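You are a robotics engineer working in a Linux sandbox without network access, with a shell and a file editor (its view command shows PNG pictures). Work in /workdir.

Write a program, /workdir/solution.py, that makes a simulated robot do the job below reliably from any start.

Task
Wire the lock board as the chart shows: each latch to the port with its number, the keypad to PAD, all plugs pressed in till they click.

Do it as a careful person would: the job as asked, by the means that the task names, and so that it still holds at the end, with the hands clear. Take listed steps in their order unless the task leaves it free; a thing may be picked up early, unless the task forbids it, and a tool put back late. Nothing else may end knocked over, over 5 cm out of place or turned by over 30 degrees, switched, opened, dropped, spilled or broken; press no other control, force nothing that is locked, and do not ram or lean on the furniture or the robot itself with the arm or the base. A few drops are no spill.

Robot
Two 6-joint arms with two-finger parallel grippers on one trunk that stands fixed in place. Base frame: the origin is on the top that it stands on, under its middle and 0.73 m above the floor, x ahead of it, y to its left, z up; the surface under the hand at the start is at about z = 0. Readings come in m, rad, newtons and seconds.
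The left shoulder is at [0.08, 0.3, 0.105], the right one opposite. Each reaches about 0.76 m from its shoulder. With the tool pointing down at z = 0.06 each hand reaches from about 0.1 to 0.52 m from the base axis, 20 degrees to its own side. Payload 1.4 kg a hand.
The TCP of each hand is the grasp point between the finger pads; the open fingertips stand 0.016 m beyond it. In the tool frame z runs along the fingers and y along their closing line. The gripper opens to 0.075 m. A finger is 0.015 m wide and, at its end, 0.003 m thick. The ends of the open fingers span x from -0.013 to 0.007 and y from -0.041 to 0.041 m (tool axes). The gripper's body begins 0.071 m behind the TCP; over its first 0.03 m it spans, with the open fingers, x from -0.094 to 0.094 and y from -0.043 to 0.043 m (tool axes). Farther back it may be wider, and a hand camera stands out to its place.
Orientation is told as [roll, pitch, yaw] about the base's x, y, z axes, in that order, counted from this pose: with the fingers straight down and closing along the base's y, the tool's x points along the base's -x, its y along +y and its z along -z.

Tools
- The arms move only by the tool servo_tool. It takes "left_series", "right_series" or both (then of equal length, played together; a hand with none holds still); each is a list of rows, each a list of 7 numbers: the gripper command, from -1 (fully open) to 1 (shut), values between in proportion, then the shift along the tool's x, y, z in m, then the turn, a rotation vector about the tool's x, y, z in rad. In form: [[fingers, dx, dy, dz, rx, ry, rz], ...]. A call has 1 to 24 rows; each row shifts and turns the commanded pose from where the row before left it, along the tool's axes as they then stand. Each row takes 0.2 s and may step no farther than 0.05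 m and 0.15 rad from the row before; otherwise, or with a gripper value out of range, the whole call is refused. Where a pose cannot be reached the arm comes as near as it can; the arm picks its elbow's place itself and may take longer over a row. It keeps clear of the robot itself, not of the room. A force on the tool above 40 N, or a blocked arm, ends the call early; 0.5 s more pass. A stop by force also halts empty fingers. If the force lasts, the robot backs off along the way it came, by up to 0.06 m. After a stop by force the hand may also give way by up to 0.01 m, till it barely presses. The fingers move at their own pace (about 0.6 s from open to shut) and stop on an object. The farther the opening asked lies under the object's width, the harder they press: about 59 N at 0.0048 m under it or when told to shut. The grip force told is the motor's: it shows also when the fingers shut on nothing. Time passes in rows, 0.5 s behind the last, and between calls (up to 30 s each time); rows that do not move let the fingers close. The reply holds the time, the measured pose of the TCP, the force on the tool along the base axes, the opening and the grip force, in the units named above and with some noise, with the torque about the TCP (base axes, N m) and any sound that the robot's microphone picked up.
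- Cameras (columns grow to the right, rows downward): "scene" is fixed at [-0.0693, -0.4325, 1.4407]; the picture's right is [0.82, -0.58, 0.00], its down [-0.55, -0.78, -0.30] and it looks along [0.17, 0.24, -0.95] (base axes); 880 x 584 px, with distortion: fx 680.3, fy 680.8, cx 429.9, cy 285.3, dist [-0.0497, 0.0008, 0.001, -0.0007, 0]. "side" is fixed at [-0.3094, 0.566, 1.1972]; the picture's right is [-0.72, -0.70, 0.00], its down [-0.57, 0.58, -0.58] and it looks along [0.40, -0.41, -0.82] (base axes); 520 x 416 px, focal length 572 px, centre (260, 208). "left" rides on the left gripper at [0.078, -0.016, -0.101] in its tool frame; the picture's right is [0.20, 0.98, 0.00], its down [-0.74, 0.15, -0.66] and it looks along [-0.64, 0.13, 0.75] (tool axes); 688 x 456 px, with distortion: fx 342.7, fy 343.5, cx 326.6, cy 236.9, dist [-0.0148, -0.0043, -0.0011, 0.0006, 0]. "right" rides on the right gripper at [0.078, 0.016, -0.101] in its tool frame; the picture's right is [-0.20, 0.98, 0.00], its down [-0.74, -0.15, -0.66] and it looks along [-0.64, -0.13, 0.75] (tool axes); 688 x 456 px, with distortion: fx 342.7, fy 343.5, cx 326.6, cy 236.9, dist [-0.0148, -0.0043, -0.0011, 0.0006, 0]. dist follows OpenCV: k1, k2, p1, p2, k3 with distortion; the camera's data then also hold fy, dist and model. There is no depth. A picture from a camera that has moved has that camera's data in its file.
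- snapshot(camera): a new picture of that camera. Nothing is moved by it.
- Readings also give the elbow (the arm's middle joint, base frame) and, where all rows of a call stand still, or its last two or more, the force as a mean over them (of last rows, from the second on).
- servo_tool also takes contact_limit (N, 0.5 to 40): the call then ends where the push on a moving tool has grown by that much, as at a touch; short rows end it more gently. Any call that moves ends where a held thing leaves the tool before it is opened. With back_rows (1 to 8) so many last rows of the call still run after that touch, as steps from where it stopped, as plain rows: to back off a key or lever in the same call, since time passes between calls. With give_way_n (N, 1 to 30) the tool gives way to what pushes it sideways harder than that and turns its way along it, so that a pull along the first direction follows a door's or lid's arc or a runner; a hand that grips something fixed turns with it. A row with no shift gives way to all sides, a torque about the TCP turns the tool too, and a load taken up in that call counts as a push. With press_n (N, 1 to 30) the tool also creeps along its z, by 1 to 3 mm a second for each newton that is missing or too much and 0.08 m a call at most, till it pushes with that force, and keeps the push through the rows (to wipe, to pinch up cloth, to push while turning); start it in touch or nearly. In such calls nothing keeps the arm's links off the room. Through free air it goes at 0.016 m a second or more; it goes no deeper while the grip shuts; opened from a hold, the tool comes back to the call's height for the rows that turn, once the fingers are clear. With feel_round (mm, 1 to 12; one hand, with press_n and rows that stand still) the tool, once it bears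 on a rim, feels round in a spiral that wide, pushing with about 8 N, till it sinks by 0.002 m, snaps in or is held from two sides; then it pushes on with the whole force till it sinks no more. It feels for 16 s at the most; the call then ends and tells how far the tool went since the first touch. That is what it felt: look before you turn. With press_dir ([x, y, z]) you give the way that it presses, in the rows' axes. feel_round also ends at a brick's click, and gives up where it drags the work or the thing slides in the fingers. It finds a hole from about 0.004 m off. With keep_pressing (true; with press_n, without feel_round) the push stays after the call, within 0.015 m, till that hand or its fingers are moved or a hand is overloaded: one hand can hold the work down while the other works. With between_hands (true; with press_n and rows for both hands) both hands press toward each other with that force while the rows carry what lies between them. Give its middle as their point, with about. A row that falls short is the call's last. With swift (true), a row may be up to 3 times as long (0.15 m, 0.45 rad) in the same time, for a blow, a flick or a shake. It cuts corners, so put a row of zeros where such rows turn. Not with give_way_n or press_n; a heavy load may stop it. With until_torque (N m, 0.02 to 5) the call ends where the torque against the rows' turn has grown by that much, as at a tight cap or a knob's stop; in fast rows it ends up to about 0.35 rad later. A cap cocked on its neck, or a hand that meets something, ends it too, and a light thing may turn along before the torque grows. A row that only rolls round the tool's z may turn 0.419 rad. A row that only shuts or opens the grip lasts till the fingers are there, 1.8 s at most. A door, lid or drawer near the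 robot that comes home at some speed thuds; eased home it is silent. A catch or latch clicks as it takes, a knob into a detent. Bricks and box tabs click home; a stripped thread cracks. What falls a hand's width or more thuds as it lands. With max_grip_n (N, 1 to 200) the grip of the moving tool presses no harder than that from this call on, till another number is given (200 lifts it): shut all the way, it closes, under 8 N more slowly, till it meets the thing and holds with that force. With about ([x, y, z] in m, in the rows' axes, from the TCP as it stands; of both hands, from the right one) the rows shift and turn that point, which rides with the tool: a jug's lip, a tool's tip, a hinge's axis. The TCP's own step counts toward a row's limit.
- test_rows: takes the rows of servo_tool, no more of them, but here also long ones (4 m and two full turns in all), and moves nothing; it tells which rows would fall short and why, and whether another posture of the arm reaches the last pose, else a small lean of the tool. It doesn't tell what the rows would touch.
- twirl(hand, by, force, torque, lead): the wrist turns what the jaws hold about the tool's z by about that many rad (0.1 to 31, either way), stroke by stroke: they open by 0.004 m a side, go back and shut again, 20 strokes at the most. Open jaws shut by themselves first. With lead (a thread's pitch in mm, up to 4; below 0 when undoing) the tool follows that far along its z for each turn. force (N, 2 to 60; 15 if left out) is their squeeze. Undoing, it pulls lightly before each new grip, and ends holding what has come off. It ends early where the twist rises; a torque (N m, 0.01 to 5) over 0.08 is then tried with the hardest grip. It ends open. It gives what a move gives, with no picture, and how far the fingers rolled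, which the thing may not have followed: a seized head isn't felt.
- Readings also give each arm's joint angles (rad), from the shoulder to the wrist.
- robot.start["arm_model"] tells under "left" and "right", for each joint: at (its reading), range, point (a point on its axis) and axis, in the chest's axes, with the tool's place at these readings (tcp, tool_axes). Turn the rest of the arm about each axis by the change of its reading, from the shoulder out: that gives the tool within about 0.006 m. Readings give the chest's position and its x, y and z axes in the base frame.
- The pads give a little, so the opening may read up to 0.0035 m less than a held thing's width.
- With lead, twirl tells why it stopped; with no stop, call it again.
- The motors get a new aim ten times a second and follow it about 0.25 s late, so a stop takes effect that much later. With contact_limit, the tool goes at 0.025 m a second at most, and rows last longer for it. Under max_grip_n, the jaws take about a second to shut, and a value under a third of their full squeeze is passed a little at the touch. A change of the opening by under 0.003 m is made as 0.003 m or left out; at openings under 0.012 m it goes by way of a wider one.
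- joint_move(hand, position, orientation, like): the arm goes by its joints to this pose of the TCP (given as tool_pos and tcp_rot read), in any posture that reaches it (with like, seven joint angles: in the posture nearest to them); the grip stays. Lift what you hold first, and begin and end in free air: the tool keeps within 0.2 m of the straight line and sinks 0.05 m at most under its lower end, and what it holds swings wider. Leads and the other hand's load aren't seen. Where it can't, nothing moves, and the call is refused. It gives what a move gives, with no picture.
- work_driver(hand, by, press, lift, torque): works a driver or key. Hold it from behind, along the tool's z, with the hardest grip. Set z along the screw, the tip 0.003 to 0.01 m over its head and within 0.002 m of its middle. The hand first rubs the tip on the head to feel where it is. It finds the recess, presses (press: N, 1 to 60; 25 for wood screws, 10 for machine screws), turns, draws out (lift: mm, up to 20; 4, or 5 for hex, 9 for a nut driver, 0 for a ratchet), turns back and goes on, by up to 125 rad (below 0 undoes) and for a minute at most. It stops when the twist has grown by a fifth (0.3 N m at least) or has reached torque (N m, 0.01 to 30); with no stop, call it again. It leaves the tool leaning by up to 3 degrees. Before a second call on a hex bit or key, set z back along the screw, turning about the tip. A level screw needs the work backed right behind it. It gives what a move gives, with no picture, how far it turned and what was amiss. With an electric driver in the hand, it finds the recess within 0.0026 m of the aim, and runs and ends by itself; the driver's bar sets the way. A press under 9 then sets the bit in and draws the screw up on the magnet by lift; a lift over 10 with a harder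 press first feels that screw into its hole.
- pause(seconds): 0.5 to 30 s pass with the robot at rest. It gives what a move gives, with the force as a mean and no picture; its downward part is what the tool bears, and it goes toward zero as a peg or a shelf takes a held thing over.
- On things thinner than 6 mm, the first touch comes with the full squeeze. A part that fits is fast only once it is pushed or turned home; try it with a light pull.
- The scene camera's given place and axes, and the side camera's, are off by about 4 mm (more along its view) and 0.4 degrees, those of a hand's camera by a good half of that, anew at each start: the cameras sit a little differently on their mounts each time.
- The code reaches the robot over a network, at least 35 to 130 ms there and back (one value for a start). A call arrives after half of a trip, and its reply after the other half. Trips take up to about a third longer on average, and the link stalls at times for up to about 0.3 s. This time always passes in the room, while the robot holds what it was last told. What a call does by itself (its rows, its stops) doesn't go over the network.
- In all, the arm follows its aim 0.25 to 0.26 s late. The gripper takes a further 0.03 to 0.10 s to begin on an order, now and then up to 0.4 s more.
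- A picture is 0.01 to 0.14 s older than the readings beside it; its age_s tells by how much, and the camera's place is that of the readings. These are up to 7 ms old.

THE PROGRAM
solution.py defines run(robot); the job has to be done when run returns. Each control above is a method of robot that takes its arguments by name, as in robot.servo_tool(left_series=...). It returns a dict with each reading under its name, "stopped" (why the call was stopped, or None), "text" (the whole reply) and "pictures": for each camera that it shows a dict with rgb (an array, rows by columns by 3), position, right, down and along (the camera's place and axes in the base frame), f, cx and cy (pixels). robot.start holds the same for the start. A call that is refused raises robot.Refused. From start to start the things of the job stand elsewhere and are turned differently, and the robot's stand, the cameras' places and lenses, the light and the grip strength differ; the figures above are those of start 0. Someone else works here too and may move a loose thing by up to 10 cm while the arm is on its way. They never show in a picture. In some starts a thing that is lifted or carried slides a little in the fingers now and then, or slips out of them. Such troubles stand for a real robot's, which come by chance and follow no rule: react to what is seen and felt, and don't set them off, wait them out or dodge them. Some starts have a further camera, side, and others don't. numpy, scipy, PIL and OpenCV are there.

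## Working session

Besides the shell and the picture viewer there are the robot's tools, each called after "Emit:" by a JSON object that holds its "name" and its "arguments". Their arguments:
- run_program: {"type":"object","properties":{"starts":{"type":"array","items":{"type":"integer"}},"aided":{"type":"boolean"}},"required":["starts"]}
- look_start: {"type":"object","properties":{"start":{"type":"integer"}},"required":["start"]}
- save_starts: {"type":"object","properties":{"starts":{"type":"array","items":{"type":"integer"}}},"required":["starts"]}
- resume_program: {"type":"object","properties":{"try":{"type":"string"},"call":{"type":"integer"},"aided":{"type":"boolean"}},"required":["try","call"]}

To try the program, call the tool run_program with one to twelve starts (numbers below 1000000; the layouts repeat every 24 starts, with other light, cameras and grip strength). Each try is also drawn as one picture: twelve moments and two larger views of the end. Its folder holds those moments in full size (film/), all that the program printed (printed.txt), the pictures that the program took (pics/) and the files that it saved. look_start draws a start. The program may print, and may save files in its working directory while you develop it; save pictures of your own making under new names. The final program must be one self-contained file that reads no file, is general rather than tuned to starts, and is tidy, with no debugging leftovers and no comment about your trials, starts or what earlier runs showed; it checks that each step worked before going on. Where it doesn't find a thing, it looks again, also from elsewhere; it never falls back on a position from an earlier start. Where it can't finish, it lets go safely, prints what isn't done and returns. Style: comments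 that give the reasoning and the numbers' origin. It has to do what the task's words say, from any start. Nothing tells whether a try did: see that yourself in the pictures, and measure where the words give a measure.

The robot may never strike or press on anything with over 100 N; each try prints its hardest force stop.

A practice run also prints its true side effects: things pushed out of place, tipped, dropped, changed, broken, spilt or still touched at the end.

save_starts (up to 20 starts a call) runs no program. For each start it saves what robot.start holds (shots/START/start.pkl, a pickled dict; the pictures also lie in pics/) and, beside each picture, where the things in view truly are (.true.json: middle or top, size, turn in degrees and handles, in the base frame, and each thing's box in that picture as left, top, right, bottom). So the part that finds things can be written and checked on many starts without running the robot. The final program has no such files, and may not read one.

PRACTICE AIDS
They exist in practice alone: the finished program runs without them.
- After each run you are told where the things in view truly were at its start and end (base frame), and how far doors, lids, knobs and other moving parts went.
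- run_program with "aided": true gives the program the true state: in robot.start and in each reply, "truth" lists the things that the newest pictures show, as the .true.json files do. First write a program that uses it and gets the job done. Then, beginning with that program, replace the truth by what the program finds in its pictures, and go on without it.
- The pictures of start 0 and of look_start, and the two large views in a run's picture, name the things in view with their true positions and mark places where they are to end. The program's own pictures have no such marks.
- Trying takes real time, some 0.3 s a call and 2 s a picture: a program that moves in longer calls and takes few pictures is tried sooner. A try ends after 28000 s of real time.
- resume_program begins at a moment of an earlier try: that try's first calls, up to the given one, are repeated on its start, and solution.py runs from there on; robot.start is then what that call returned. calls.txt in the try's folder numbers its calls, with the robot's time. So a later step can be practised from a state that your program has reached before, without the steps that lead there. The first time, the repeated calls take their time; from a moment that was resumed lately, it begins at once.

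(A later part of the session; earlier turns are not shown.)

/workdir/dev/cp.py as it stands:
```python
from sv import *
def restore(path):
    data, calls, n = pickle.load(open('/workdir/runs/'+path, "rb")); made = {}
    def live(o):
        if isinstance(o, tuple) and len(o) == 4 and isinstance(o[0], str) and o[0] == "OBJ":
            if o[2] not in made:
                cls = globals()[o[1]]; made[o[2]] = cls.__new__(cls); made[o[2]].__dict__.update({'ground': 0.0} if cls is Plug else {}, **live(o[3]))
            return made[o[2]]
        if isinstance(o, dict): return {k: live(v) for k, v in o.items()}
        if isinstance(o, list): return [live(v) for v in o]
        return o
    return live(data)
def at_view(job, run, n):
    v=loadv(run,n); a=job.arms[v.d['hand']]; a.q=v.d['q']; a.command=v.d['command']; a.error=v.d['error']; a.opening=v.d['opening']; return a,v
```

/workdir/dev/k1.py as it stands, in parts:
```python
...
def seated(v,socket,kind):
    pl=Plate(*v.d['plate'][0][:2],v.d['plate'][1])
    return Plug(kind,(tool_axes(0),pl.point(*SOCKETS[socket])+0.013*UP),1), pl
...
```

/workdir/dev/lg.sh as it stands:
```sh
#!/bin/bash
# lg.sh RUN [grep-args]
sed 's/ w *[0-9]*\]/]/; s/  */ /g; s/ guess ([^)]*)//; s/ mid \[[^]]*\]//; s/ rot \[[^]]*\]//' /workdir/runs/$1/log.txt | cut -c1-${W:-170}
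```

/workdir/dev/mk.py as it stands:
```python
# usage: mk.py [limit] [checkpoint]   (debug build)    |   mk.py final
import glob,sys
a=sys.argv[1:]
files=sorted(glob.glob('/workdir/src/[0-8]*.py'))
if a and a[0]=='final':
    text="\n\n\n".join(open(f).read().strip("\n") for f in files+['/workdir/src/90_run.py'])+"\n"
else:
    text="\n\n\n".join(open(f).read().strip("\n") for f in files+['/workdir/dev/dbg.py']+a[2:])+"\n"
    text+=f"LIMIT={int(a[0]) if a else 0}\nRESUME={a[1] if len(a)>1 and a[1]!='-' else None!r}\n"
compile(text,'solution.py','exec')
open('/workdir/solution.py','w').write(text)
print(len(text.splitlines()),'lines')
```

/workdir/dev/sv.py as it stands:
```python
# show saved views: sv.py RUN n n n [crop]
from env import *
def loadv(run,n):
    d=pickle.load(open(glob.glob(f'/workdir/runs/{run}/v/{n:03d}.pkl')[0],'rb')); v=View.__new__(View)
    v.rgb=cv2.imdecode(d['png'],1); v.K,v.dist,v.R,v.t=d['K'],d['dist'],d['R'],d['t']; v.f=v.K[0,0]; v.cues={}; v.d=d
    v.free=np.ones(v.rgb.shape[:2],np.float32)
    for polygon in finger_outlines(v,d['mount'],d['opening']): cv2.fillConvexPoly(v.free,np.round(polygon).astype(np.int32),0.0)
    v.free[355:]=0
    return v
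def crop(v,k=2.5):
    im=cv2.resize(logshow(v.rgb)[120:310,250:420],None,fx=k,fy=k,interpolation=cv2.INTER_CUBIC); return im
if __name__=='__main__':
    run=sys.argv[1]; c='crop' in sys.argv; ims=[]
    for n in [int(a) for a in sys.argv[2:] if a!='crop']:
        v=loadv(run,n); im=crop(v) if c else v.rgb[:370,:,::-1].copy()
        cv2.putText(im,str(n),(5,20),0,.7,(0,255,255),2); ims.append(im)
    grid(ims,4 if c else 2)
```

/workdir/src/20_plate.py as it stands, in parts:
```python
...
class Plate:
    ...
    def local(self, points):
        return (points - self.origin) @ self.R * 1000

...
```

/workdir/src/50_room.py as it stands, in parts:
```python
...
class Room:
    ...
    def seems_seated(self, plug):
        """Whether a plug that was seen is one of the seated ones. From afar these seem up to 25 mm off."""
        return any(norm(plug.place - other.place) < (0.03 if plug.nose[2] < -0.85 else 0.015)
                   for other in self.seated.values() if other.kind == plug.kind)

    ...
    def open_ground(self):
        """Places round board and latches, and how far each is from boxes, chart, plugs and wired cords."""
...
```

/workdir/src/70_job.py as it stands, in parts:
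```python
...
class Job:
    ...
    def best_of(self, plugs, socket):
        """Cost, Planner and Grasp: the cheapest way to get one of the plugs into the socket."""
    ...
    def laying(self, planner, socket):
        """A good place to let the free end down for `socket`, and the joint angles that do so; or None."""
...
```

```bash
cd /workdir; python3 dev/lint.py; python3 dev/mk.py 0; cp -r src bak/src_039; cd dev; cat > q.py <<'EOF'
from cp import *
job = restore('038_start36/cp0400.pkl')
p, c = job.room.open_ground(); print(p.shape, c.shape, c.max())
_, planner, grasp = job.best_of([job.room.seated['latch 6']], 'latch 6')
r = job.laying(planner, 'port 6'); print(planner.arm.hand, job.room.plate.local(r[0]) if r else None)
job = restore('038_start36/cp0193.pkl')
_, planner, grasp = job.best_of([job.room.seated['latch 2']], 'latch 2')
r = job.laying(planner, 'port 2'); print(planner.arm.hand, job.room.plate.local(r[0]) if r else None)
print(job.room.seems_seated(job.room.seated['latch 2']))
EOF
python3 q.py
```

```text
2296 lines
(370, 3) (370,) 0.16198765385053268
right [-180. -250.  -16.]
right [ -40. -310.  -16.]
True
```

Emit:
{"name": "run_program", "arguments": {"starts": [49,50,51,52,54,55,56,59,60,64,66,68]}}

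```text
start 49: the program ran to its end; ended at 1918 s after 1304 calls; force stops 2, the hardest at 40 N; side effects: none; picture: runs/039_start49/film.png
truly, at the start (base frame, m): red lead middle [0.154, 0.64, 0.003]; red plug middle [0.174, 0.545, 0.007], turned 26.0 degrees; red plug middle [0.217, 0.567, 0.007], turned 26.0 degrees; red lead middle [0.118, -0.085, 0.003]; red plug middle [0.173, -0.017, 0.007], turned 157.0 degrees; red plug middle [0.129, 0.002, 0.007], turned 157.0 degrees; red lead middle [0.292, 0.674, 0.003]; red plug middle [0.276, 0.578, 0.007], turned 5.0 degrees; red plug middle [0.324, 0.582, 0.007], turned 5.0 degrees; red lead middle [0.322, -0.115, 0.003]; red plug middle [0.338, -0.019, 0.007], turned -175.0 degrees; red plug middle [0.29, -0.023, 0.007], turned -175.0 degrees; red lead middle [0.494, 0.614, 0.003]; red plug middle [0.461, 0.522, 0.007], turned -5.0 degrees; red plug middle [0.509, 0.518, 0.007], turned -5.0 degrees; red lead middle [0.419, -0.153, 0.003]
truly, at the end (base frame, m): red lead middle [0.43, 0.369, 0.058]; red plug middle [0.45, 0.283, 0.032], turned -120.0 degrees; red plug middle [0.47, 0.405, 0.031], turned -16.0 degrees; red lead middle [0.376, 0.324, 0.048]; red plug middle [0.31, 0.405, 0.031], turned -106.0 degrees; red plug middle [0.408, 0.227, 0.031], turned -87.0 degrees; red lead middle [0.409, 0.309, 0.063]; red plug middle [0.366, 0.283, 0.032], turned -30.0 degrees; red plug middle [0.39, 0.404, 0.032], turned -44.0 degrees; red lead middle [0.435, 0.173, 0.046]; red plug middle [0.469, 0.105, 0.033], turned -9.0 degrees; red plug middle [0.407, 0.284, 0.032], turned -138.0 degrees; red lead middle [0.362, 0.147, 0.065]; red plug middle [0.366, 0.227, 0.031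], turned -151.0 degrees; red plug middle [0.31, 0.105, 0.032], turned -165.0 degrees; red lead middle [0.446, 0.154, 0.046]
Setback: the right arm was stopped: stopped in row 6 (right hand): the force on the tool passed its limit at 40 N (the readings are from after the stop); the commanded pose is now the measured one
Setback: the plug can't be pushed in as it is held
Setback: the plug can't be pushed in as it is held
Setback: the left arm was stopped: stopped in row 1 (left hand): the held thing left the tool; the commanded pose is now the measured one
The plug has come out of latch 4
Setback: the plug can't be taken as it lies
Setback: the left arm was stopped: stopped in row 2 (left hand): the force on the tool passed its limit at 40 N (the readings are from after the stop); the commanded pose is now the measured one
Setback: the fingers hold no plug by its body
Setback: the fingers hold no plug by its body
Setback: the plug is no longer where it was
Setback: the left arm was stopped: stopped in row 4 (left hand): the held thing left the tool; the commanded pose is now the measured one
Setback: the fingers hold no plug by its body
seated 14 t 1917.7 wall 3580

start 50: the program ran to its end; ended at 1100 s after 737 calls; force stops 0; side effects: none; picture: runs/039_start50/film.png
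truly, at the start (base frame, m): red lead middle [0.166, 0.566, 0.003]; red plug middle [0.101, 0.494, 0.007], turned -28.0 degrees; red plug middle [0.144, 0.471, 0.007], turned -28.0 degrees; red lead middle [0.111, -0.022, 0.003]; red plug middle [0.146, 0.068, 0.007], turned 173.0 degrees; red plug middle [0.098, 0.074, 0.007], turned 173.0 degrees; red lead middle [0.303, 0.652, 0.003]; red plug middle [0.306, 0.555, 0.007], turned 16.0 degrees; red plug middle [0.352, 0.568, 0.007], turned 16.0 degrees; red lead middle [0.314, -0.167, 0.004]; red plug middle [0.331, -0.068, 0.007], turned -177.0 degrees; red plug middle [0.277, -0.079, 0.007], turned -174.0 degrees; red lead middle [0.483, 0.641, 0.003]; red plug middle [0.438, 0.555, 0.007], turned -14.0 degrees; red plug middle [0.485, 0.544, 0.007], turned -14.0 degrees; red lead middle [0.493, -0.138, 0.003]
truly, at the end (base frame, m): red lead middle [0.334, 0.358, 0.072]; red plug middle [0.366, 0.283, 0.031], turned -30.0 degrees; red plug middle [0.39, 0.405, 0.031], turned 0.0 degrees; red lead middle [0.451, 0.149, 0.05]; red plug middle [0.389, 0.105, 0.032], turned -179.0 degrees; red plug middle [0.45, 0.227, 0.031], turned -150.0 degrees; red lead middle [0.488, 0.347, 0.038]; red plug middle [0.47, 0.404, 0.032], turned -31.0 degrees; red plug middle [0.45, 0.282, 0.032], turned 56.0 degrees; red lead middle [0.365, 0.154, 0.045]; red plug middle [0.31, 0.105, 0.032], turned -74.0 degrees; red plug middle [0.366, 0.227, 0.031], turned -43.0 degrees; red lead middle [0.374, 0.322, 0.089]; red plug middle [0.31, 0.405, 0.031], turned -30.0 degrees; red plug middle [0.408, 0.227, 0.031], turned 150.0 degrees; red lead middle [0.424, 0.17, 0.044]
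Setback: the fingers hold no plug by its body
seated 14 t 1100.3 wall 2141

start 51: the program ran to its end; ended at 1808 s after 1250 calls; force stops 1, the hardest at 40 N; side effects: none; picture: runs/039_start51/film.png
truly, at the start (base frame, m): red lead middle [0.133, 0.545, 0.003]; red plug middle [0.128, 0.448, 0.007], turned 11.0 degrees; red plug middle [0.175, 0.457, 0.007], turned 11.0 degrees; red lead middle [0.142, -0.084, 0.003]; red plug middle [0.17, 0.009, 0.007], turned 177.0 degrees; red plug middle [0.122, 0.011, 0.007], turned 177.0 degrees; red lead middle [0.26, 0.66, 0.003]; red plug middle [0.284, 0.566, 0.007], turned 28.0 degrees; red plug middle [0.326, 0.589, 0.007], turned 28.0 degrees; red lead middle [0.284, -0.144, 0.004]; red plug middle [0.348, -0.071, 0.007], turned 153.0 degrees; red plug middle [0.305, -0.049, 0.007], turned 153.0 degrees; red lead middle [0.488, 0.667, 0.003]; red plug middle [0.439, 0.584, 0.007], turned -16.0 degrees; red plug middle [0.485, 0.57, 0.007], turned -16.0 degrees; red lead middle [0.444, -0.126, 0.003]
truly, at the end (base frame, m): red lead middle [0.336, 0.363, 0.057]; red plug middle [0.366, 0.283, 0.031], turned -30.0 degrees; red plug middle [0.39, 0.405, 0.031], turned 0.0 degrees; red lead middle [0.433, 0.125, 0.059]; red plug middle [0.391, 0.105, 0.033], turned 180.0 degrees; red plug middle [0.45, 0.226, 0.032], turned -165.0 degrees; red lead middle [0.492, 0.342, 0.042]; red plug middle [0.47, 0.405, 0.031], turned -15.0 degrees; red plug middle [0.45, 0.282, 0.033], turned -35.0 degrees; red lead middle [0.461, 0.199, 0.058]; red plug middle [0.408, 0.283, 0.031], turned 134.0 degrees; red plug middle [0.47, 0.105, 0.031], turned -165.0 degrees; red lead middle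 [0.386, 0.313, 0.065]; red plug middle [0.311, 0.404, 0.033], turned -75.0 degrees; red plug middle [0.407, 0.227, 0.032], turned -89.0 degrees; red lead middle [0.385, 0.152, 0.045]
Setback: the left arm does not reach
Setback: the right arm was stopped: stopped in row 7 (right hand): the arm was blocked (forearm on something outside); the commanded pose is now the measured one
Setback: the right arm was stopped: stopped in row 3 (right hand): the force on the tool passed its limit at 40 N (the readings are from after the stop); the commanded pose is now the measured one
Setback: the right arm was stopped: stopped in row 2 (right hand): the arm was blocked (forearm on something outside); the commanded pose is now the measured one
Setback: the plug can't be pushed in as it is held
Setback: the right arm was stopped: stopped in row 20 (right hand): the arm was blocked; the commanded pose is now the measured one
Setback: the plug does not click into PAD
Setback: the plug does not click into PAD
Setback: the right arm was stopped: out of reach
Setback: the right arm was stopped: out of reach
Setback: the right arm was stopped: out of reach
Setback: the plug is no longer where it was
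The plug has come out of port 6
Setback: the plug does not click into port 5
seated 14 t 1807.6 wall 3428

start 52: the program ran to its end; ended at 1546 s after 997 calls; force stops 0; side effects: none; picture: runs/039_start52/film.png
truly, at the start (base frame, m): red lead middle [0.154, 0.594, 0.003]; red plug middle [0.116, 0.505, 0.007], turned -9.0 degrees; red plug middle [0.163, 0.498, 0.007], turned -9.0 degrees; red lead middle [0.247, -0.124, 0.004]; red plug middle [0.238, -0.027, 0.007], turned -161.0 degrees; red plug middle [0.193, -0.043, 0.007], turned -160.0 degrees; red lead middle [0.382, 0.662, 0.003]; red plug middle [0.311, 0.597, 0.007], turned -34.0 degrees; red plug middle [0.351, 0.571, 0.007], turned -33.0 degrees; red lead middle [0.286, -0.171, 0.005]; red plug middle [0.34, -0.088, 0.007], turned 164.0 degrees; red plug middle [0.286, -0.075, 0.008], turned 163.0 degrees; red lead middle [0.439, 0.643, 0.004]; red plug middle [0.445, 0.546, 0.007], turned 18.0 degrees; red plug middle [0.491, 0.562, 0.007], turned 19.0 degrees; red lead middle [0.47, -0.149, 0.003]
truly, at the end (base frame, m): red lead middle [0.419, 0.36, 0.063]; red plug middle [0.45, 0.282, 0.032], turned -36.0 degrees; red plug middle [0.47, 0.405, 0.031], turned -30.0 degrees; red lead middle [0.473, 0.201, 0.039]; red plug middle [0.47, 0.105, 0.032], turned -149.0 degrees; red plug middle [0.408, 0.283, 0.031], turned -145.0 degrees; red lead middle [0.358, 0.339, 0.061]; red plug middle [0.366, 0.283, 0.031], turned -44.0 degrees; red plug middle [0.39, 0.405, 0.031], turned -29.0 degrees; red lead middle [0.361, 0.148, 0.07]; red plug middle [0.366, 0.227, 0.032], turned 121.0 degrees; red plug middle [0.31, 0.105, 0.031], turned 90.0 degrees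; red lead middle [0.346, 0.307, 0.058]; red plug middle [0.31, 0.405, 0.031], turned 0.0 degrees; red plug middle [0.408, 0.227, 0.031], turned 0.0 degrees; red lead middle [0.454, 0.161, 0.065]
Setback: the right arm was stopped: stopped in row 18 (right hand): the arm was blocked (forearm on something outside); the commanded pose is now the measured one
Setback: something holds the right hand back
Setback: the right arm was stopped: stopped in row 3 (right hand): the arm was blocked (forearm on something outside); the commanded pose is now the measured one
Setback: something holds the right hand back
Setback: the plug does not click into PAD
Setback: the right arm was stopped: stopped in row 22 (right hand): the arm was blocked (forearm on something outside); the commanded pose is now the measured one
Setback: the plug does not click into PAD
Setback: the left arm does not reach
Setback: the plug does not click into port 5
seated 14 t 1546.1 wall 3005

start 54: the program ran to its end; ended at 1883 s after 1174 calls; force stops 2, the hardest at 40 N; side effects: none; picture: runs/039_start54/film.png
truly, at the start (base frame, m): red lead middle [0.167, 0.523, 0.003]; red plug middle [0.126, 0.435, 0.007], turned -11.0 degrees; red plug middle [0.173, 0.426, 0.007], turned -11.0 degrees; red lead middle [0.169, -0.103, 0.003]; red plug middle [0.166, -0.007, 0.007], turned -166.0 degrees; red plug middle [0.12, -0.018, 0.007], turned -164.0 degrees; red lead middle [0.297, 0.64, 0.003]; red plug middle [0.287, 0.543, 0.007], turned 8.0 degrees; red plug middle [0.334, 0.55, 0.007], turned 8.0 degrees; red lead middle [0.352, -0.13, 0.003]; red plug middle [0.36, -0.033, 0.007], turned -170.0 degrees; red plug middle [0.313, -0.041, 0.007], turned -170.0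 degrees; red lead middle [0.402, 0.644, 0.003]; red plug middle [0.39, 0.547, 0.007], turned 7.0 degrees; red plug middle [0.438, 0.554, 0.007], turned 7.0 degrees; red lead middle [0.461, -0.152, 0.003]
truly, at the end (base frame, m): red lead middle [0.399, 0.319, 0.088]; red plug middle [0.365, 0.283, 0.032], turned 75.0 degrees; red plug middle [0.39, 0.405, 0.031], turned -134.0 degrees; red lead middle [0.443, 0.153, 0.103]; red plug middle [0.39, 0.105, 0.031], turned -165.0 degrees; red plug middle [0.45, 0.227, 0.031], turned -150.0 degrees; red lead middle [0.491, 0.342, 0.091]; red plug middle [0.47, 0.405, 0.031], turned -15.0 degrees; red plug middle [0.45, 0.283, 0.031], turned 60.0 degrees; red lead middle [0.437, 0.174, 0.041]; red plug middle [0.47, 0.105, 0.032], turned -60.0 degrees; red plug middle [0.408, 0.282, 0.031], turned -46.0 degrees; red lead middle [0.393, 0.327, 0.085]; red plug middle [0.31, 0.405, 0.032], turned 165.0 degrees; red plug middle [0.408, 0.227, 0.031], turned 135.0 degrees; red lead middle [0.366, 0.159, 0.049]
Setback: the plug can't be taken as it lies
Setback: the plug does not click into PAD
Setback: the fingers hold no plug by its body
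Setback: the plug can't be pushed in as it is held
Setback: the fingers hold no plug by its body
Setback: the left arm was stopped: stopped in row 3 (left hand): the force on the tool passed its limit at 40 N (the readings are from after the stop); the commanded pose is now the measured one
Setback: the fingers hold no plug by its body
Setback: something holds the left hand back
The plug has come out of latch 3
Setback: the fingers hold no plug by its body
Setback: the fingers hold no plug by its body
Setback: something holds the left hand back
Setback: something holds the left hand back
seated 14 t 1883.3 wall 3334

start 55: the program ran to its end; ended at 1218 s after 805 calls; force stops 0; side effects: none; picture: runs/039_start55/film.png
truly, at the start (base frame, m): red lead middle [0.184, 0.565, 0.003]; red plug middle [0.11, 0.502, 0.007], turned -35.0 degrees; red plug middle [0.15, 0.474, 0.007], turned -35.0 degrees; red lead middle [0.202, -0.155, 0.003]; red plug middle [0.22, -0.06, 0.007], turned -177.0 degrees; red plug middle [0.172, -0.063, 0.007], turned -177.0 degrees; red lead middle [0.303, 0.667, 0.003]; red plug middle [0.299, 0.57, 0.007], turned 11.0 degrees; red plug middle [0.346, 0.58, 0.007], turned 11.0 degrees; red lead middle [0.336, -0.15, 0.003]; red plug middle [0.336, -0.053, 0.007], turned -166.0 degrees; red plug middle [0.289, -0.065, 0.007], turned -166.0 degrees; red lead middle [0.392, 0.668, 0.003]; red plug middle [0.398, 0.572, 0.007], turned 18.0 degrees; red plug middle [0.444, 0.586, 0.007], turned 18.0 degrees; red lead middle [0.404, -0.143, 0.003]
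truly, at the end (base frame, m): red lead middle [0.342, 0.361, 0.045]; red plug middle [0.366, 0.283, 0.031], turned -30.0 degrees; red plug middle [0.39, 0.405, 0.031], turned 0.0 degrees; red lead middle [0.455, 0.145, 0.079]; red plug middle [0.39, 0.105, 0.031], turned -164.0 degrees; red plug middle [0.45, 0.227, 0.031], turned -150.0 degrees; red lead middle [0.5, 0.341, 0.066]; red plug middle [0.47, 0.405, 0.031], turned -29.0 degrees; red plug middle [0.45, 0.283, 0.031], turned -29.0 degrees; red lead middle [0.443, 0.215, 0.057]; red plug middle [0.47, 0.106, 0.032], turned -59.0 degrees; red plug middle [0.408, 0.283, 0.031], turned -45.0 degrees; red lead middle [0.378, 0.333, 0.096]; red plug middle [0.31, 0.405, 0.032], turned 0.0 degrees; red plug middle [0.408, 0.227, 0.031], turned 150.0 degrees; red lead middle [0.368, 0.176, 0.056]
Setback: the left arm was stopped: stopped in row 1 (left hand): the held thing left the tool; the commanded pose is now the measured one
Setback: the left arm was stopped: stopped in row 1 (left hand): the held thing left the tool; the commanded pose is now the measured one
seated 14 t 1217.5 wall 2455

start 56: the program ran to its end; ended at 1000 s after 649 calls; force stops 0; side effects: none; picture: runs/039_start56/film.png
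truly, at the start (base frame, m): red lead middle [0.205, 0.653, 0.003]; red plug middle [0.166, 0.564, 0.007], turned -9.0 degrees; red plug middle [0.213, 0.556, 0.007], turned -9.0 degrees; red lead middle [0.223, -0.116, 0.003]; red plug middle [0.214, -0.02, 0.007], turned -160.0 degrees; red plug middle [0.168, -0.036, 0.007], turned -160.0 degrees; red lead middle [0.298, 0.655, 0.003]; red plug middle [0.293, 0.558, 0.007], turned 11.0 degrees; red plug middle [0.34, 0.567, 0.007], turned 11.0 degrees; red lead middle [0.344, -0.131, 0.003]; red plug middle [0.347, -0.034, 0.007], turned -167.0 degrees; red plug middle [0.3, -0.045, 0.007], turned -167.0 degrees; red lead middle [0.437, 0.632, 0.003]; red plug middle [0.382, 0.552, 0.007], turned -21.0 degrees; red plug middle [0.427, 0.535, 0.007], turned -21.0 degrees; red lead middle [0.424, -0.125, 0.003]
truly, at the end (base frame, m): red lead middle [0.361, 0.351, 0.091]; red plug middle [0.366, 0.284, 0.032], turned -30.0 degrees; red plug middle [0.39, 0.405, 0.031], turned -15.0 degrees; red lead middle [0.45, 0.149, 0.053]; red plug middle [0.39, 0.105, 0.031], turned -180.0 degrees; red plug middle [0.45, 0.227, 0.031], turned -150.0 degrees; red lead middle [0.486, 0.344, 0.109]; red plug middle [0.45, 0.283, 0.031], turned -31.0 degrees; red plug middle [0.47, 0.405, 0.031], turned -30.0 degrees; red lead middle [0.431, 0.176, 0.046]; red plug middle [0.47, 0.105, 0.031], turned -60.0 degrees; red plug middle [0.408, 0.283, 0.031], turned -61.0 degrees; red lead middle [0.384, 0.329, 0.099]; red plug middle [0.31, 0.405, 0.031], turned -45.0 degrees; red plug middle [0.408, 0.227, 0.032], turned -60.0 degrees; red lead middle [0.37, 0.151, 0.081]
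Setback: the fingers hold no plug by its body
seated 14 t 1000.0 wall 1914

start 59: the program ran to its end; ended at 993 s after 740 calls; force stops 1, the hardest at 40 N; side effects: none; picture: runs/039_start59/film.png
truly, at the start (base frame, m): red lead middle [0.199, 0.286, 0.003]; red plug middle [0.195, 0.189, 0.007], turned 12.0 degrees; red plug middle [0.242, 0.199, 0.007], turned 12.0 degrees; red lead middle [0.196, -0.475, 0.003]; red plug middle [0.202, -0.378, 0.007], turned -169.0 degrees; red plug middle [0.155, -0.387, 0.007], turned -168.0 degrees; red lead middle [0.332, 0.305, 0.003]; red plug middle [0.283, 0.221, 0.007], turned -17.0 degrees; red plug middle [0.329, 0.208, 0.007], turned -17.0 degrees; red lead middle [0.26, -0.462, 0.003]; red plug middle [0.291, -0.371, 0.007], turned 174.0 degrees; red plug middle [0.243, -0.365, 0.007], turned 174.0 degrees; red lead middle [0.49, 0.28, 0.003]; red plug middle [0.422, 0.212, 0.007], turned -31.0 degrees; red plug middle [0.463, 0.187, 0.007], turned -31.0 degrees; red lead middle [0.45, -0.461, 0.003]
truly, at the end (base frame, m): red lead middle [0.379, -0.042, 0.059]; red plug middle [0.408, -0.123, 0.031], turned 120.0 degrees; red plug middle [0.31, 0.054, 0.032], turned -77.0 degrees; red lead middle [0.355, -0.192, 0.045]; red plug middle [0.31, -0.245, 0.031], turned -149.0 degrees; red plug middle [0.366, -0.123, 0.031], turned 164.0 degrees; red lead middle [0.412, -0.009, 0.044]; red plug middle [0.366, -0.067, 0.031], turned -106.0 degrees; red plug middle [0.39, 0.055, 0.032], turned -76.0 degrees; red lead middle [0.394, -0.164, 0.055]; red plug middle [0.39, -0.245, 0.031], turned -150.0 degrees; red plug middle [0.449, -0.123, 0.032], turned -134.0 degrees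; red lead middle [0.469, -0.035, 0.084]; red plug middle [0.47, 0.055, 0.031], turned -75.0 degrees; red plug middle [0.45, -0.067, 0.031], turned -60.0 degrees; red lead middle [0.467, -0.151, 0.051]
Setback: the plug can't be pushed in as it is held
seated 14 t 993.1 wall 2052

start 60: the program ran to its end; ended at 1311 s after 826 calls; force stops 1, the hardest at 40 N; side effects: none; picture: runs/039_start60/film.png
truly, at the start (base frame, m): red lead middle [0.125, 0.557, 0.003]; red plug middle [0.067, 0.48, 0.007], turned -22.0 degrees; red plug middle [0.112, 0.461, 0.007], turned -22.0 degrees; red lead middle [0.187, -0.21, 0.003]; red plug middle [0.205, -0.114, 0.007], turned -176.0 degrees; red plug middle [0.157, -0.117, 0.007], turned -176.0 degrees; red lead middle [0.257, 0.57, 0.003]; red plug middle [0.231, 0.476, 0.007], turned -1.0 degrees; red plug middle [0.279, 0.475, 0.007], turned -1.0 degrees; red lead middle [0.288, -0.183, 0.003]; red plug middle [0.312, -0.089, 0.007], turned 180.0 degrees; red plug middle [0.264, -0.089, 0.007], turned 180.0 degrees; red lead middle [0.355, 0.569, 0.003]; red plug middle [0.316, 0.48, 0.007], turned -9.0 degrees; red plug middle [0.364, 0.472, 0.007], turned -9.0 degrees; red lead middle [0.434, -0.164, 0.003]
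truly, at the end (base frame, m): red lead middle [0.343, 0.277, 0.074]; red plug middle [0.358, 0.176, 0.032], turned -59.0 degrees; red plug middle [0.26, 0.355, 0.031], turned -15.0 degrees; red lead middle [0.392, 0.112, 0.044]; red plug middle [0.34, 0.054, 0.033], turned 16.0 degrees; red plug middle [0.4, 0.177, 0.031], turned 30.0 degrees; red lead middle [0.371, 0.29, 0.073]; red plug middle [0.34, 0.355, 0.031], turned -45.0 degrees; red plug middle [0.317, 0.233, 0.032], turned 45.0 degrees; red lead middle [0.384, 0.127, 0.044]; red plug middle [0.42, 0.055, 0.031], turned -75.0 degrees; red plug middle [0.358, 0.233, 0.031], turned -61.0 degrees; red lead middle [0.409, 0.299, 0.106]; red plug middle [0.4, 0.233, 0.031], turned -150.0 degrees; red plug middle [0.42, 0.355, 0.031], turned -31.0 degrees; red lead middle [0.259, 0.149, 0.069]
Setback: the plug does not click into PAD
seated 14 t 1311.3 wall 2570

start 64: the program ran to its end; ended at 1274 s after 941 calls; force stops 0; side effects: none; picture: runs/039_start64/film.png
truly, at the start (base frame, m): red lead middle [0.182, 0.388, 0.003]; red plug middle [0.17, 0.291, 0.007], turned 7.0 degrees; red plug middle [0.217, 0.297, 0.007], turned 7.0 degrees; red lead middle [0.178, -0.38, 0.003]; red plug middle [0.229, -0.298, 0.007], turned 162.0 degrees; red plug middle [0.183, -0.283, 0.007], turned 162.0 degrees; red lead middle [0.317, 0.368, 0.003]; red plug middle [0.294, 0.274, 0.007], turned 0.0 degrees; red plug middle [0.342, 0.274, 0.007], turned 0.0 degrees; red lead middle [0.273, -0.408, 0.004]; red plug middle [0.326, -0.326, 0.007], turned 164.0 degrees; red plug middle [0.28, -0.311, 0.007], turned 160.0 degrees; red lead middle [0.458, 0.379, 0.003]; red plug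 middle [0.408, 0.296, 0.007], turned -17.0 degrees; red plug middle [0.454, 0.282, 0.007], turned -17.0 degrees; red lead middle [0.411, -0.377, 0.003]
truly, at the end (base frame, m): red lead middle [0.374, 0.068, 0.063]; red plug middle [0.408, -0.023, 0.031], turned 91.0 degrees; red plug middle [0.31, 0.155, 0.031], turned -31.0 degrees; red lead middle [0.374, -0.105, 0.056]; red plug middle [0.31, -0.145, 0.031], turned -118.0 degrees; red plug middle [0.366, -0.024, 0.032], turned 162.0 degrees; red lead middle [0.405, 0.098, 0.049]; red plug middle [0.365, 0.033, 0.032], turned -90.0 degrees; red plug middle [0.39, 0.155, 0.031], turned -47.0 degrees; red lead middle [0.426, -0.097, 0.042]; red plug middle [0.389, -0.144, 0.032], turned -133.0 degrees; red plug middle [0.45, -0.023, 0.032], turned -29.0 degrees; red lead middle [0.475, 0.062, 0.056]; red plug middle [0.451, 0.033, 0.032], turned -90.0 degrees; red plug middle [0.47, 0.155, 0.031], turned -61.0 degrees; red lead middle [0.462, -0.05, 0.074]
Setback: the plug can't be pushed in as it is held
Setback: the plug can't be pushed in as it is held
Setback: the fingers hold no plug by its body
seated 14 t 1274.0 wall 2701

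start 66: the program ran to its end; ended at 1095 s after 731 calls; force stops 1, the hardest at 40 N; side effects: none; picture: runs/039_start66/film.png
truly, at the start (base frame, m): red lead middle [0.189, 0.42, 0.003]; red plug middle [0.157, 0.328, 0.007], turned -5.0 degrees; red plug middle [0.205, 0.324, 0.007], turned -5.0 degrees; red lead middle [0.241, -0.344, 0.004]; red plug middle [0.238, -0.247, 0.007], turned -165.0 degrees; red plug middle [0.192, -0.26, 0.007], turned -164.0 degrees; red lead middle [0.337, 0.422, 0.003]; red plug middle [0.302, 0.332, 0.007], turned -7.0 degrees; red plug middle [0.35, 0.326, 0.007], turned -7.0 degrees; red lead middle [0.33, -0.321, 0.003]; red plug middle [0.354, -0.228, 0.007], turned 180.0 degrees; red plug middle [0.306, -0.228, 0.007], turned 180.0 degrees; red lead middle [0.409, 0.471, 0.003]; red plug middle [0.412, 0.375, 0.007], turned 16.0 degrees; red plug middle [0.458, 0.388, 0.007], turned 16.0 degrees; red lead middle [0.398, -0.351, 0.003]
truly, at the end (base frame, m): red lead middle [0.378, 0.119, 0.063]; red plug middle [0.408, 0.027, 0.031], turned -179.0 degrees; red plug middle [0.31, 0.205, 0.031], turned -47.0 degrees; red lead middle [0.36, -0.043, 0.049]; red plug middle [0.31, -0.095, 0.031], turned -119.0 degrees; red plug middle [0.366, 0.027, 0.031], turned 0.0 degrees; red lead middle [0.409, 0.113, 0.066]; red plug middle [0.366, 0.083, 0.032], turned -74.0 degrees; red plug middle [0.39, 0.205, 0.031], turned -46.0 degrees; red lead middle [0.45, -0.046, 0.078]; red plug middle [0.39, -0.095, 0.032], turned -90.0 degrees; red plug middle [0.45, 0.027, 0.031], turned 15.0 degrees; red lead middle [0.491, 0.13, 0.063]; red plug middle [0.45, 0.083, 0.031], turned -165.0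 degrees; red plug middle [0.47, 0.205, 0.031], turned -61.0 degrees; red lead middle [0.456, 0.001, 0.069]
Setback: the plug does not click into PAD
seated 14 t 1094.9 wall 2206

start 68: the program ran to its end; ended at 1361 s after 905 calls; force stops 1, the hardest at 40 N; side effects: none; picture: runs/039_start68/film.png
truly, at the start (base frame, m): red lead middle [0.153, 0.327, 0.003]; red lead middle [0.23, -0.425, 0.003]; red plug middle [0.253, -0.331, 0.007], turned -180.0 degrees; red plug middle [0.206, -0.331, 0.007], turned 180.0 degrees; red lead middle [0.275, 0.352, 0.003]; red plug middle [0.289, 0.256, 0.007], turned 22.0 degrees; red plug middle [0.333, 0.275, 0.007], turned 22.0 degrees; red lead middle [0.296, -0.415, 0.003]; red plug middle [0.336, -0.327, 0.007], turned 170.0 degrees; red plug middle [0.288, -0.319, 0.007], turned 170.0 degrees; red lead middle [0.478, 0.37, 0.003]; red plug middle [0.432, 0.284, 0.007], turned -14.0 degrees; red plug middle [0.479, 0.273, 0.007], turned -14.0 degrees; red lead middle [0.505, -0.447, 0.004]; red plug middle [0.532, -0.355, 0.007], turned 178.0 degrees; red plug middle [0.484, -0.353, 0.007], turned 178.0 degrees
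truly, at the end (base frame, m): red lead middle [0.382, 0.02, 0.071]; red plug middle [0.408, -0.073, 0.031], turned 179.0 degrees; red plug middle [0.31, 0.105, 0.031], turned -62.0 degrees; red lead middle [0.387, -0.129, 0.055]; red plug middle [0.39, -0.194, 0.032], turned -137.0 degrees; red plug middle [0.45, -0.073, 0.032], turned -15.0 degrees; red lead middle [0.416, 0.043, 0.067]; red plug middle [0.366, -0.017, 0.031], turned -166.0 degrees; red plug middle [0.39, 0.105, 0.031], turned -61.0 degrees; red lead middle [0.427, -0.108, 0.059]; red plug middle [0.47, -0.195, 0.034], turned -141.0 degrees; red plug middle [0.408, -0.018, 0.032], turned -16.0 degrees; red lead middle [0.496, 0.038, 0.068]; red plug middle [0.47, 0.105, 0.031], turned -60.0 degrees; red plug middle [0.45, -0.017, 0.031], turned -16.0 degrees; red lead middle [0.371, -0.171, 0.048]
Setback: the plug sits badly in the fingers
Setback: the plug can't be pushed in as it is held
Setback: the right arm was stopped: stopped in row 4 (right hand): the held thing left the tool; the commanded pose is now the measured one
Setback: the plug can't be pushed in as it is held
Setback: something holds the right hand back
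Setback: the plug is no longer where it was
seated 14 t 1361.2 wall 2820
```

```bash
cd /workdir; for s in 51 52; do echo "## $s"; W=170 dev/lg.sh 039_start$s | grep "CONNECT\|RECOVER\|!! .*stopped s\|!! short\|pop\|LAY\|TURN\|INSERT\|route gap" | head -48; done
```

```text
## 51
[ 3 5.9] === CONNECT blue keypad PAD
[ 12 23.5] RECOVER <run_path>.Setback: the left arm does not reach
[ 15 27.6] === CONNECT blue keypad PAD
[ 23 48.8] !! servo_tool heard None stopped stopped in row 7 (right hand): the arm was blocked (forearm on something outside); the commanded pose is now the measured one
[ 24 49.6] RECOVER <run_path>.Setback: the right arm was stopped: stopped in row 7 (right hand): the arm was blocked (forearm on something outside); the commanded pose is
[ 25 51.0] === CONNECT blue keypad PAD
[ 26 52.1] !! servo_tool heard None stopped stopped in row 3 (right hand): the force on the tool passed its limit at 40 N (the readings are from after the stop); the comm
[ 27 52.9] RECOVER <run_path>.Setback: the right arm was stopped: stopped in row 3 (right hand): the force on the tool passed its limit at 40 N (the readings are from aft
[ 28 54.3] === CONNECT blue keypad PAD
[ 29 55.4] !! servo_tool heard None stopped stopped in row 2 (right hand): the arm was blocked (forearm on something outside); the commanded pose is now the measured one
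[ 30 56.2] RECOVER <run_path>.Setback: the right arm was stopped: stopped in row 2 (right hand): the arm was blocked (forearm on something outside); the commanded pose is
[ 31 57.7] === CONNECT blue PAD keypad
[ 47 81.9] LAYING [-180. 90. 2.]
[ 47 81.9] TURN (x-0.9 y0.0 z10.7 a94) -> 25 at [ -80.5 -202. 18. ] way [0. 1. 0.] tilts [-42.1 -20. ]
[ 93 132.9] RECOVER <run_path>.Setback: the plug can't be pushed in as it is held
[ 99 142.5] === CONNECT blue PAD keypad
[ 107 160.4] !! servo_tool heard None stopped stopped in row 20 (right hand): the arm was blocked; the commanded pose is now the measured one
[ 108 161.2] RECOVER <run_path>.Setback: the right arm was stopped: stopped in row 20 (right hand): the arm was blocked; the commanded pose is now the measured one
[ 111 164.9] === CONNECT blue PAD keypad
[ 125 188.7] LAYING [-180. 90. 2.]
[ 125 188.7] TURN (x-4.3 y0.0 z7.9 a95) -> 25 at [ -0.5 -202. 18. ] way [-0.3 0.9 0. ] tilts [-43.3 -20. ]
[ 170 241.5] TURN (x-9.3 y-0.1 z10.0 a55) -> 15 at [-80. -70. 18.] way [0. 1. 0.] tilts [-10. -10.]
[ 197 279.0] INSERT PAD (x-13.5 y-0.1 z9.4 a28) facing 90
[ 232 336.0] RECOVER <run_path>.Setback: the plug does not click into PAD
[ 238 345.5] === CONNECT blue PAD keypad
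[ 248 358.9] LAYING [-180. 90. 2.]
[ 248 358.9] TURN (x-0.8 y0.1 z8.3 a91 n) -> 25 at [-80. -70. 18.] way [0. 1. 0.] tilts [-38.9 -20. ]
[ 296 421.5] INSERT PAD (x-13.2 y-0.2 z13.9 a32 n) facing 180
[ 308 442.9] !! short out of reach, approached as far as the arm can: row 6 (row 6: the arm would meet the robot's body; short by 0.004 m and 0.017 rad)
[ 335 483.0] RECOVER <run_path>.Setback: the plug does not click into PAD
[ 341 492.3] === CONNECT blue keypad PAD
[ 358 521.9] LAYING [-160. 50. 2.]
[ 358 521.9] TURN (x2.7 y-0.1 z9.3 a76 n) -> 35 at [-112. -132. 18.] way [ 0. -1. 0.] tilts [-30. -30.]
[ 400 583.5] INSERT keypad (x-8.9 y-0.0 z17.5 a37 n) facing 180
[ 412 603.8] === CONNECT blue PAD keypad
[ 413 605.5] !! short nd out of reach, approached as far as the arm can: row 1 (row 1: the arm would meet the other arm; short by 0.036 m and 0.087 rad)
[ 414 606.3] RECOVER <run_path>.Setback: the right arm was stopped: out of reach
[ 415 607.9] === CONNECT blue PAD keypad
[ 416 609.4] !! short and out of reach, approached as far as the arm can: row 1 (row 1: the arm would meet the other arm; short by 0.028 m and 0.07 rad)
[ 417 610.4] RECOVER <run_path>.Setback: the right arm was stopped: out of reach
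[ 418 611.9] === CONNECT blue PAD keypad
[ 419 613.4] !! short and out of reach, approached as far as the arm can: row 1 (row 1: the arm would meet the other arm; short by 0.031 m and 0.07 rad)
[ 420 614.2] RECOVER <run_path>.Setback: the right arm was stopped: out of reach
[ 421 615.6] === CONNECT blue PAD keypad
[ 421 615.6] LAYOUT keypad PAD
[ 421 615.6] LAYING [-160. 50. 2.]
[ 433 639.0] !! servo_tool heard pop stopped None
[ 438 649.4] INSERT keypad (x-4.0 y0.0 z6.1 a14 n) facing 180
## 52
[ 3 6.2] === CONNECT blue keypad PAD
[ 10 22.4] !! servo_tool heard None stopped stopped in row 18 (right hand): the arm was blocked (forearm on something outside); the commanded pose is now the measured one
[ 11 23.3] RECOVER <run_path>.Setback: the right arm was stopped: stopped in row 18 (right hand): the arm was blocked (forearm on something outside); the commanded pose i
[ 14 26.9] === CONNECT blue keypad PAD
[ 15 28.3] RECOVER <run_path>.Setback: something holds the right hand back
[ 16 29.4] !! servo_tool heard None stopped stopped in row 1 (right hand): the arm was blocked (forearm on something outside); the commanded pose is now the measured one
[ 17 30.3] === CONNECT blue keypad PAD
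[ 18 31.5] !! servo_tool heard None stopped stopped in row 3 (right hand): the arm was blocked (forearm on something outside); the commanded pose is now the measured one
[ 19 32.4] RECOVER <run_path>.Setback: the right arm was stopped: stopped in row 3 (right hand): the arm was blocked (forearm on something outside); the commanded pose is
[ 22 35.9] === CONNECT blue keypad PAD
[ 23 37.4] RECOVER <run_path>.Setback: something holds the right hand back
[ 24 38.6] === CONNECT blue PAD keypad
[ 38 62.5] LAYING [-200. -30. 2.]
[ 38 62.5] TURN (x3.5 y-0.2 z11.7 a69) -> 25 at [-80. -70. 18.] way [0. 1. 0.] tilts [-20. -20.]
[ 58 98.7] INSERT PAD (x-4.1 y-0.3 z15.8 a28) facing 90
[ 90 149.8] RECOVER <run_path>.Setback: the plug does not click into PAD
[ 96 159.1] === CONNECT blue PAD keypad
[ 102 175.2] !! servo_tool heard None stopped stopped in row 22 (right hand): the arm was blocked (forearm on something outside); the commanded pose is now the measured o
[ 103 176.0] RECOVER <run_path>.Setback: the right arm was stopped: stopped in row 22 (right hand): the arm was blocked (forearm on something outside); the commanded pose
[ 104 177.4] === CONNECT blue PAD keypad
[ 121 200.8] LAYING [-200. -30. 2.]
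[ 121 200.8] TURN (x1.0 y-0.5 z12.2 a94 n) -> 25 at [ -80.5 -202. 18. ] way [0. 1. 0.] tilts [-42. -20.]
[ 140 234.3] INSERT PAD (x-5.5 y-0.3 z15.5 a44 n) facing 180
[ 150 250.9] !! short out of reach, approached as far as the arm can: row 5 (row 5: the arm would meet the robot's body; short by 0.005 m and 0.017 rad)
[ 173 284.5] !! short out of reach, approached as far as the arm can: row 5 (row 5: the arm would meet the robot's body; short by 0.006 m and 0.017 rad)
[ 176 287.8] RECOVER <run_path>.Setback: the plug does not click into PAD
[ 182 297.1] === CONNECT blue PAD keypad
[ 200 328.3] TURN (x3.7 y-0.1 z11.0 a69) -> 15 at [-80. -70. 18.] way [0. 1. 0.] tilts [-17.4 -10. ]
[ 215 345.6] INSERT PAD (x-6.8 y-0.2 z16.2 a18) facing 270
[ 227 366.4] === CONNECT blue keypad PAD
[ 245 391.9] TURN (x2.1 y-0.5 z13.6 a68 n) -> 25 at [ -80.5 -202. 18. ] way [0. 1. 0.] tilts [-20. -20.]
[ 256 407.7] INSERT keypad (x-5.6 y-0.4 z18.1 a39 n) facing 180
[ 269 428.3] === CONNECT red latch 2 port 2
[ 280 448.2] TURN (x3.0 y-0.2 z8.0 a84) -> 25 at [ -35.5 -202. 18. ] way [0. 1. 0.] tilts [-32.3 -20. ]
[ 295 465.2] INSERT latch 2 (x-6.7 y-0.2 z14.4 a21) facing 120
[ 306 481.0] === CONNECT red port 2 latch 2
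[ 319 507.2] TURN (x1.7 y-0.2 z6.7 a82) -> 25 at [ -35.5 -202. 18. ] way [0. 1. 0.] tilts [-30. -20.]
[ 337 528.9] INSERT port 2 (x-4.5 y-0.3 z11.7 a32) facing 120
[ 348 545.3] === CONNECT red latch 4 port 4
[ 359 570.1] TURN (x0.8 y0.1 z11.8 a53) -> 35 at [ -32. -132. 18.] way [ 0. -1. 0.] tilts [-30. -30.]
[ 367 583.0] INSERT latch 4 (x-0.4 y0.0 z14.7 a43) facing 210
[ 378 599.8] === CONNECT red port 4 latch 4
[ 398 634.6] RECOVER <run_path>.Setback: the left arm does not reach
[ 404 641.2] === CONNECT red port 4 latch 4
[ 418 667.1] TURN (x8.8 y-0.0 z13.2 a62) -> 25 at [ 25. -70. 18.] way [0. 1. 0.] tilts [-20. -20.]
[ 430 685.3] INSERT port 4 (x-0.2 y-0.3 z19.0 a21) facing 120
[ 441 700.5] === CONNECT red latch 6 port 6
[ 450 716.3] TURN (x2.2 y-0.1 z7.7 a93 n) -> 25 at [ -80.5 -202. 18. ] way [0. 1. 0.] tilts [-40.7 -20. ]
```

```bash
cd /workdir; grep -n "def stands" -A14 src/30_plug.py; for s in 68 49 51 60; do echo "## $s"; tail -24 runs/039_start$s/log.txt | grep stands | cut -c20-100; done | awk '{printf "%s | ", $0} END {print ""}' | sed 's/stands //g; s/  */ /g' | fold -w 220
```

```text
230:def stands(view, plug):
231-    """Whether an upright plug's colour fills its place, and it is not raised by the 6 mm of its click."""
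232-    def pose_of(x):
233-        return plug.axes @ rot_z(x[0]), plug.place + x[1] * UP
234-
235-    x, quality = fit_plug(view, plug.kind, pose_of, np.zeros(2), [0.3, 0.012])
236-    core = np.array([CORNERS * SHAPE[plug.kind].half * [a, a, b] for a in (0.1, 0.5) for b in (0.2, 0.6)])
237-    filled = view.sample(view.colour(plug.kind), placed(core, plug.pose)).mean()
238-    # A cord of the other colour may cross it; then its outline has to make up for that.
239-    return filled > -0.2 and x[1] < 0.0035 if quality > 0.45 else filled > 0.55
240-
241-
242-def are_mates(a, b):
243-    """Whether two plugs lie as those of an untouched lead do: level, parallel, 48 mm side by side."""
244-    between = b.place - a.place
## 68 | True [-165. -97. 31.] dz -0.1 q0.60 | True [-82. 0. 31.] dz -0.5 q0.60 | True [ 62. -150. 31.] dz 1.9 q0.74 | True [ 0. 28. 31.] dz 0.7 q0.30 | True [ -18. -150. 31.] dz 0.6 q0.55 | True [ 42. -28. 31.] dz 0.0 q0
.42 | True [ -98. -150. 31.] dz -0.4 q0.80 | True [-42. -28. 31.] dz -0.4 q0.57 | True [ 62. 150. 31.] dz 0.3 q0.68 | True [42. 28. 31.] dz 0.2 q0.49 | True [-18. 150. 31.] dz -0.7 q0.78 | True [-42. 28. 31.] dz -0.4 q0.
68 | True [-98. 150. 31.] dz -0.4 q0.61 | True [ 0. -28. 31.] dz -1.8 q0.34 | ## 49 | True [-165. -97. 31.] dz -0.2 q0.60 | True [-82. 0. 31.] dz -1.2 q0.61 | True [ 62. -150. 31.] dz 0.9 q0.50 | True [ 0. 28. 31.] dz 0.
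0 q0.32 | True [ -18. -150. 31.] dz -0.4 q0.56 | False [ 42. -28. 31.] dz 0.0 q0.00 | True [ -98. -150. 31.] dz -0.3 q0.71 | True [-42. -28. 31.] dz -0.5 q0.86 | True [ 62. 150. 31.] dz -0.5 q0.80 | True [42. 28. 31.] dz
 0.2 q0.43 | True [-18. 150. 31.] dz -0.6 q0.51 | True [-42. 28. 31.] dz 0.2 q0.72 | False [-98. 150. 31.] dz 0.0 q0.00 | True [ 0. -28. 31.] dz 0.1 q0.64 | True [ 42. -28. 31.] dz 0.7 q0.36 | False [-98. 150. 31.] dz 0.
0 q0.00 | False [-98. 150. 31.] dz 3.6 q0.62 | True [-98. 150. 31.] dz -0.5 q0.64 | ## 51 | True [-165. -97. 31.] dz -1.2 q0.51 | True [-82. 0. 31.] dz -0.6 q0.66 | True [ 62. -150. 31.] dz -0.7 q0.73 | True [ 0. 28. 31.
] dz 0.1 q0.60 | True [ -18. -150. 31.] dz 1.5 q0.83 | False [ 42. -28. 31.] dz 0.0 q0.00 | True [ -98. -150. 31.] dz -0.6 q0.88 | True [-42. -28. 31.] dz 0.4 q0.80 | True [ 62. 150. 31.] dz -0.2 q0.77 | True [42. 28. 31
.] dz 0.8 q0.20 | True [-18. 150. 31.] dz -0.7 q0.82 | True [-42. 28. 31.] dz -0.3 q0.78 | False [-98. 150. 31.] dz 0.0 q0.00 | True [ 0. -28. 31.] dz -0.1 q0.56 | True [ 42. -28. 31.] dz 1.3 q0.42 | False [-98. 150. 31.
] dz 0.0 q0.00 | True [-98. 150. 31.] dz -2.1 q0.47 | ## 60 | True [-165. -97. 31.] dz -0.2 q0.53 | True [-82. 0. 31.] dz -0.7 q0.53 | True [ 62. -150. 31.] dz -0.5 q0.75 | True [ 0. 28. 31.] dz -0.0 q0.52 | True [ -18. 
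-150. 31.] dz 2.4 q0.49 | True [ 42. -28. 31.] dz 0.6 q0.54 | True [ -98. -150. 31.] dz -0.3 q0.83 | True [-42. -28. 31.] dz 1.5 q0.34 | True [ 62. 150. 31.] dz -0.4 q0.86 | True [42. 28. 31.] dz 0.3 q0.51 | True [-18. 1
50. 31.] dz -0.4 q0.82 | True [-42. 28. 31.] dz 1.2 q0.76 | False [-98. 150. 31.] dz 0.0 q0.00 | True [ 0. -28. 31.] dz 0.3 q0.50 | True [-98. 150. 31.] dz -0.3 q0.74 | 
```

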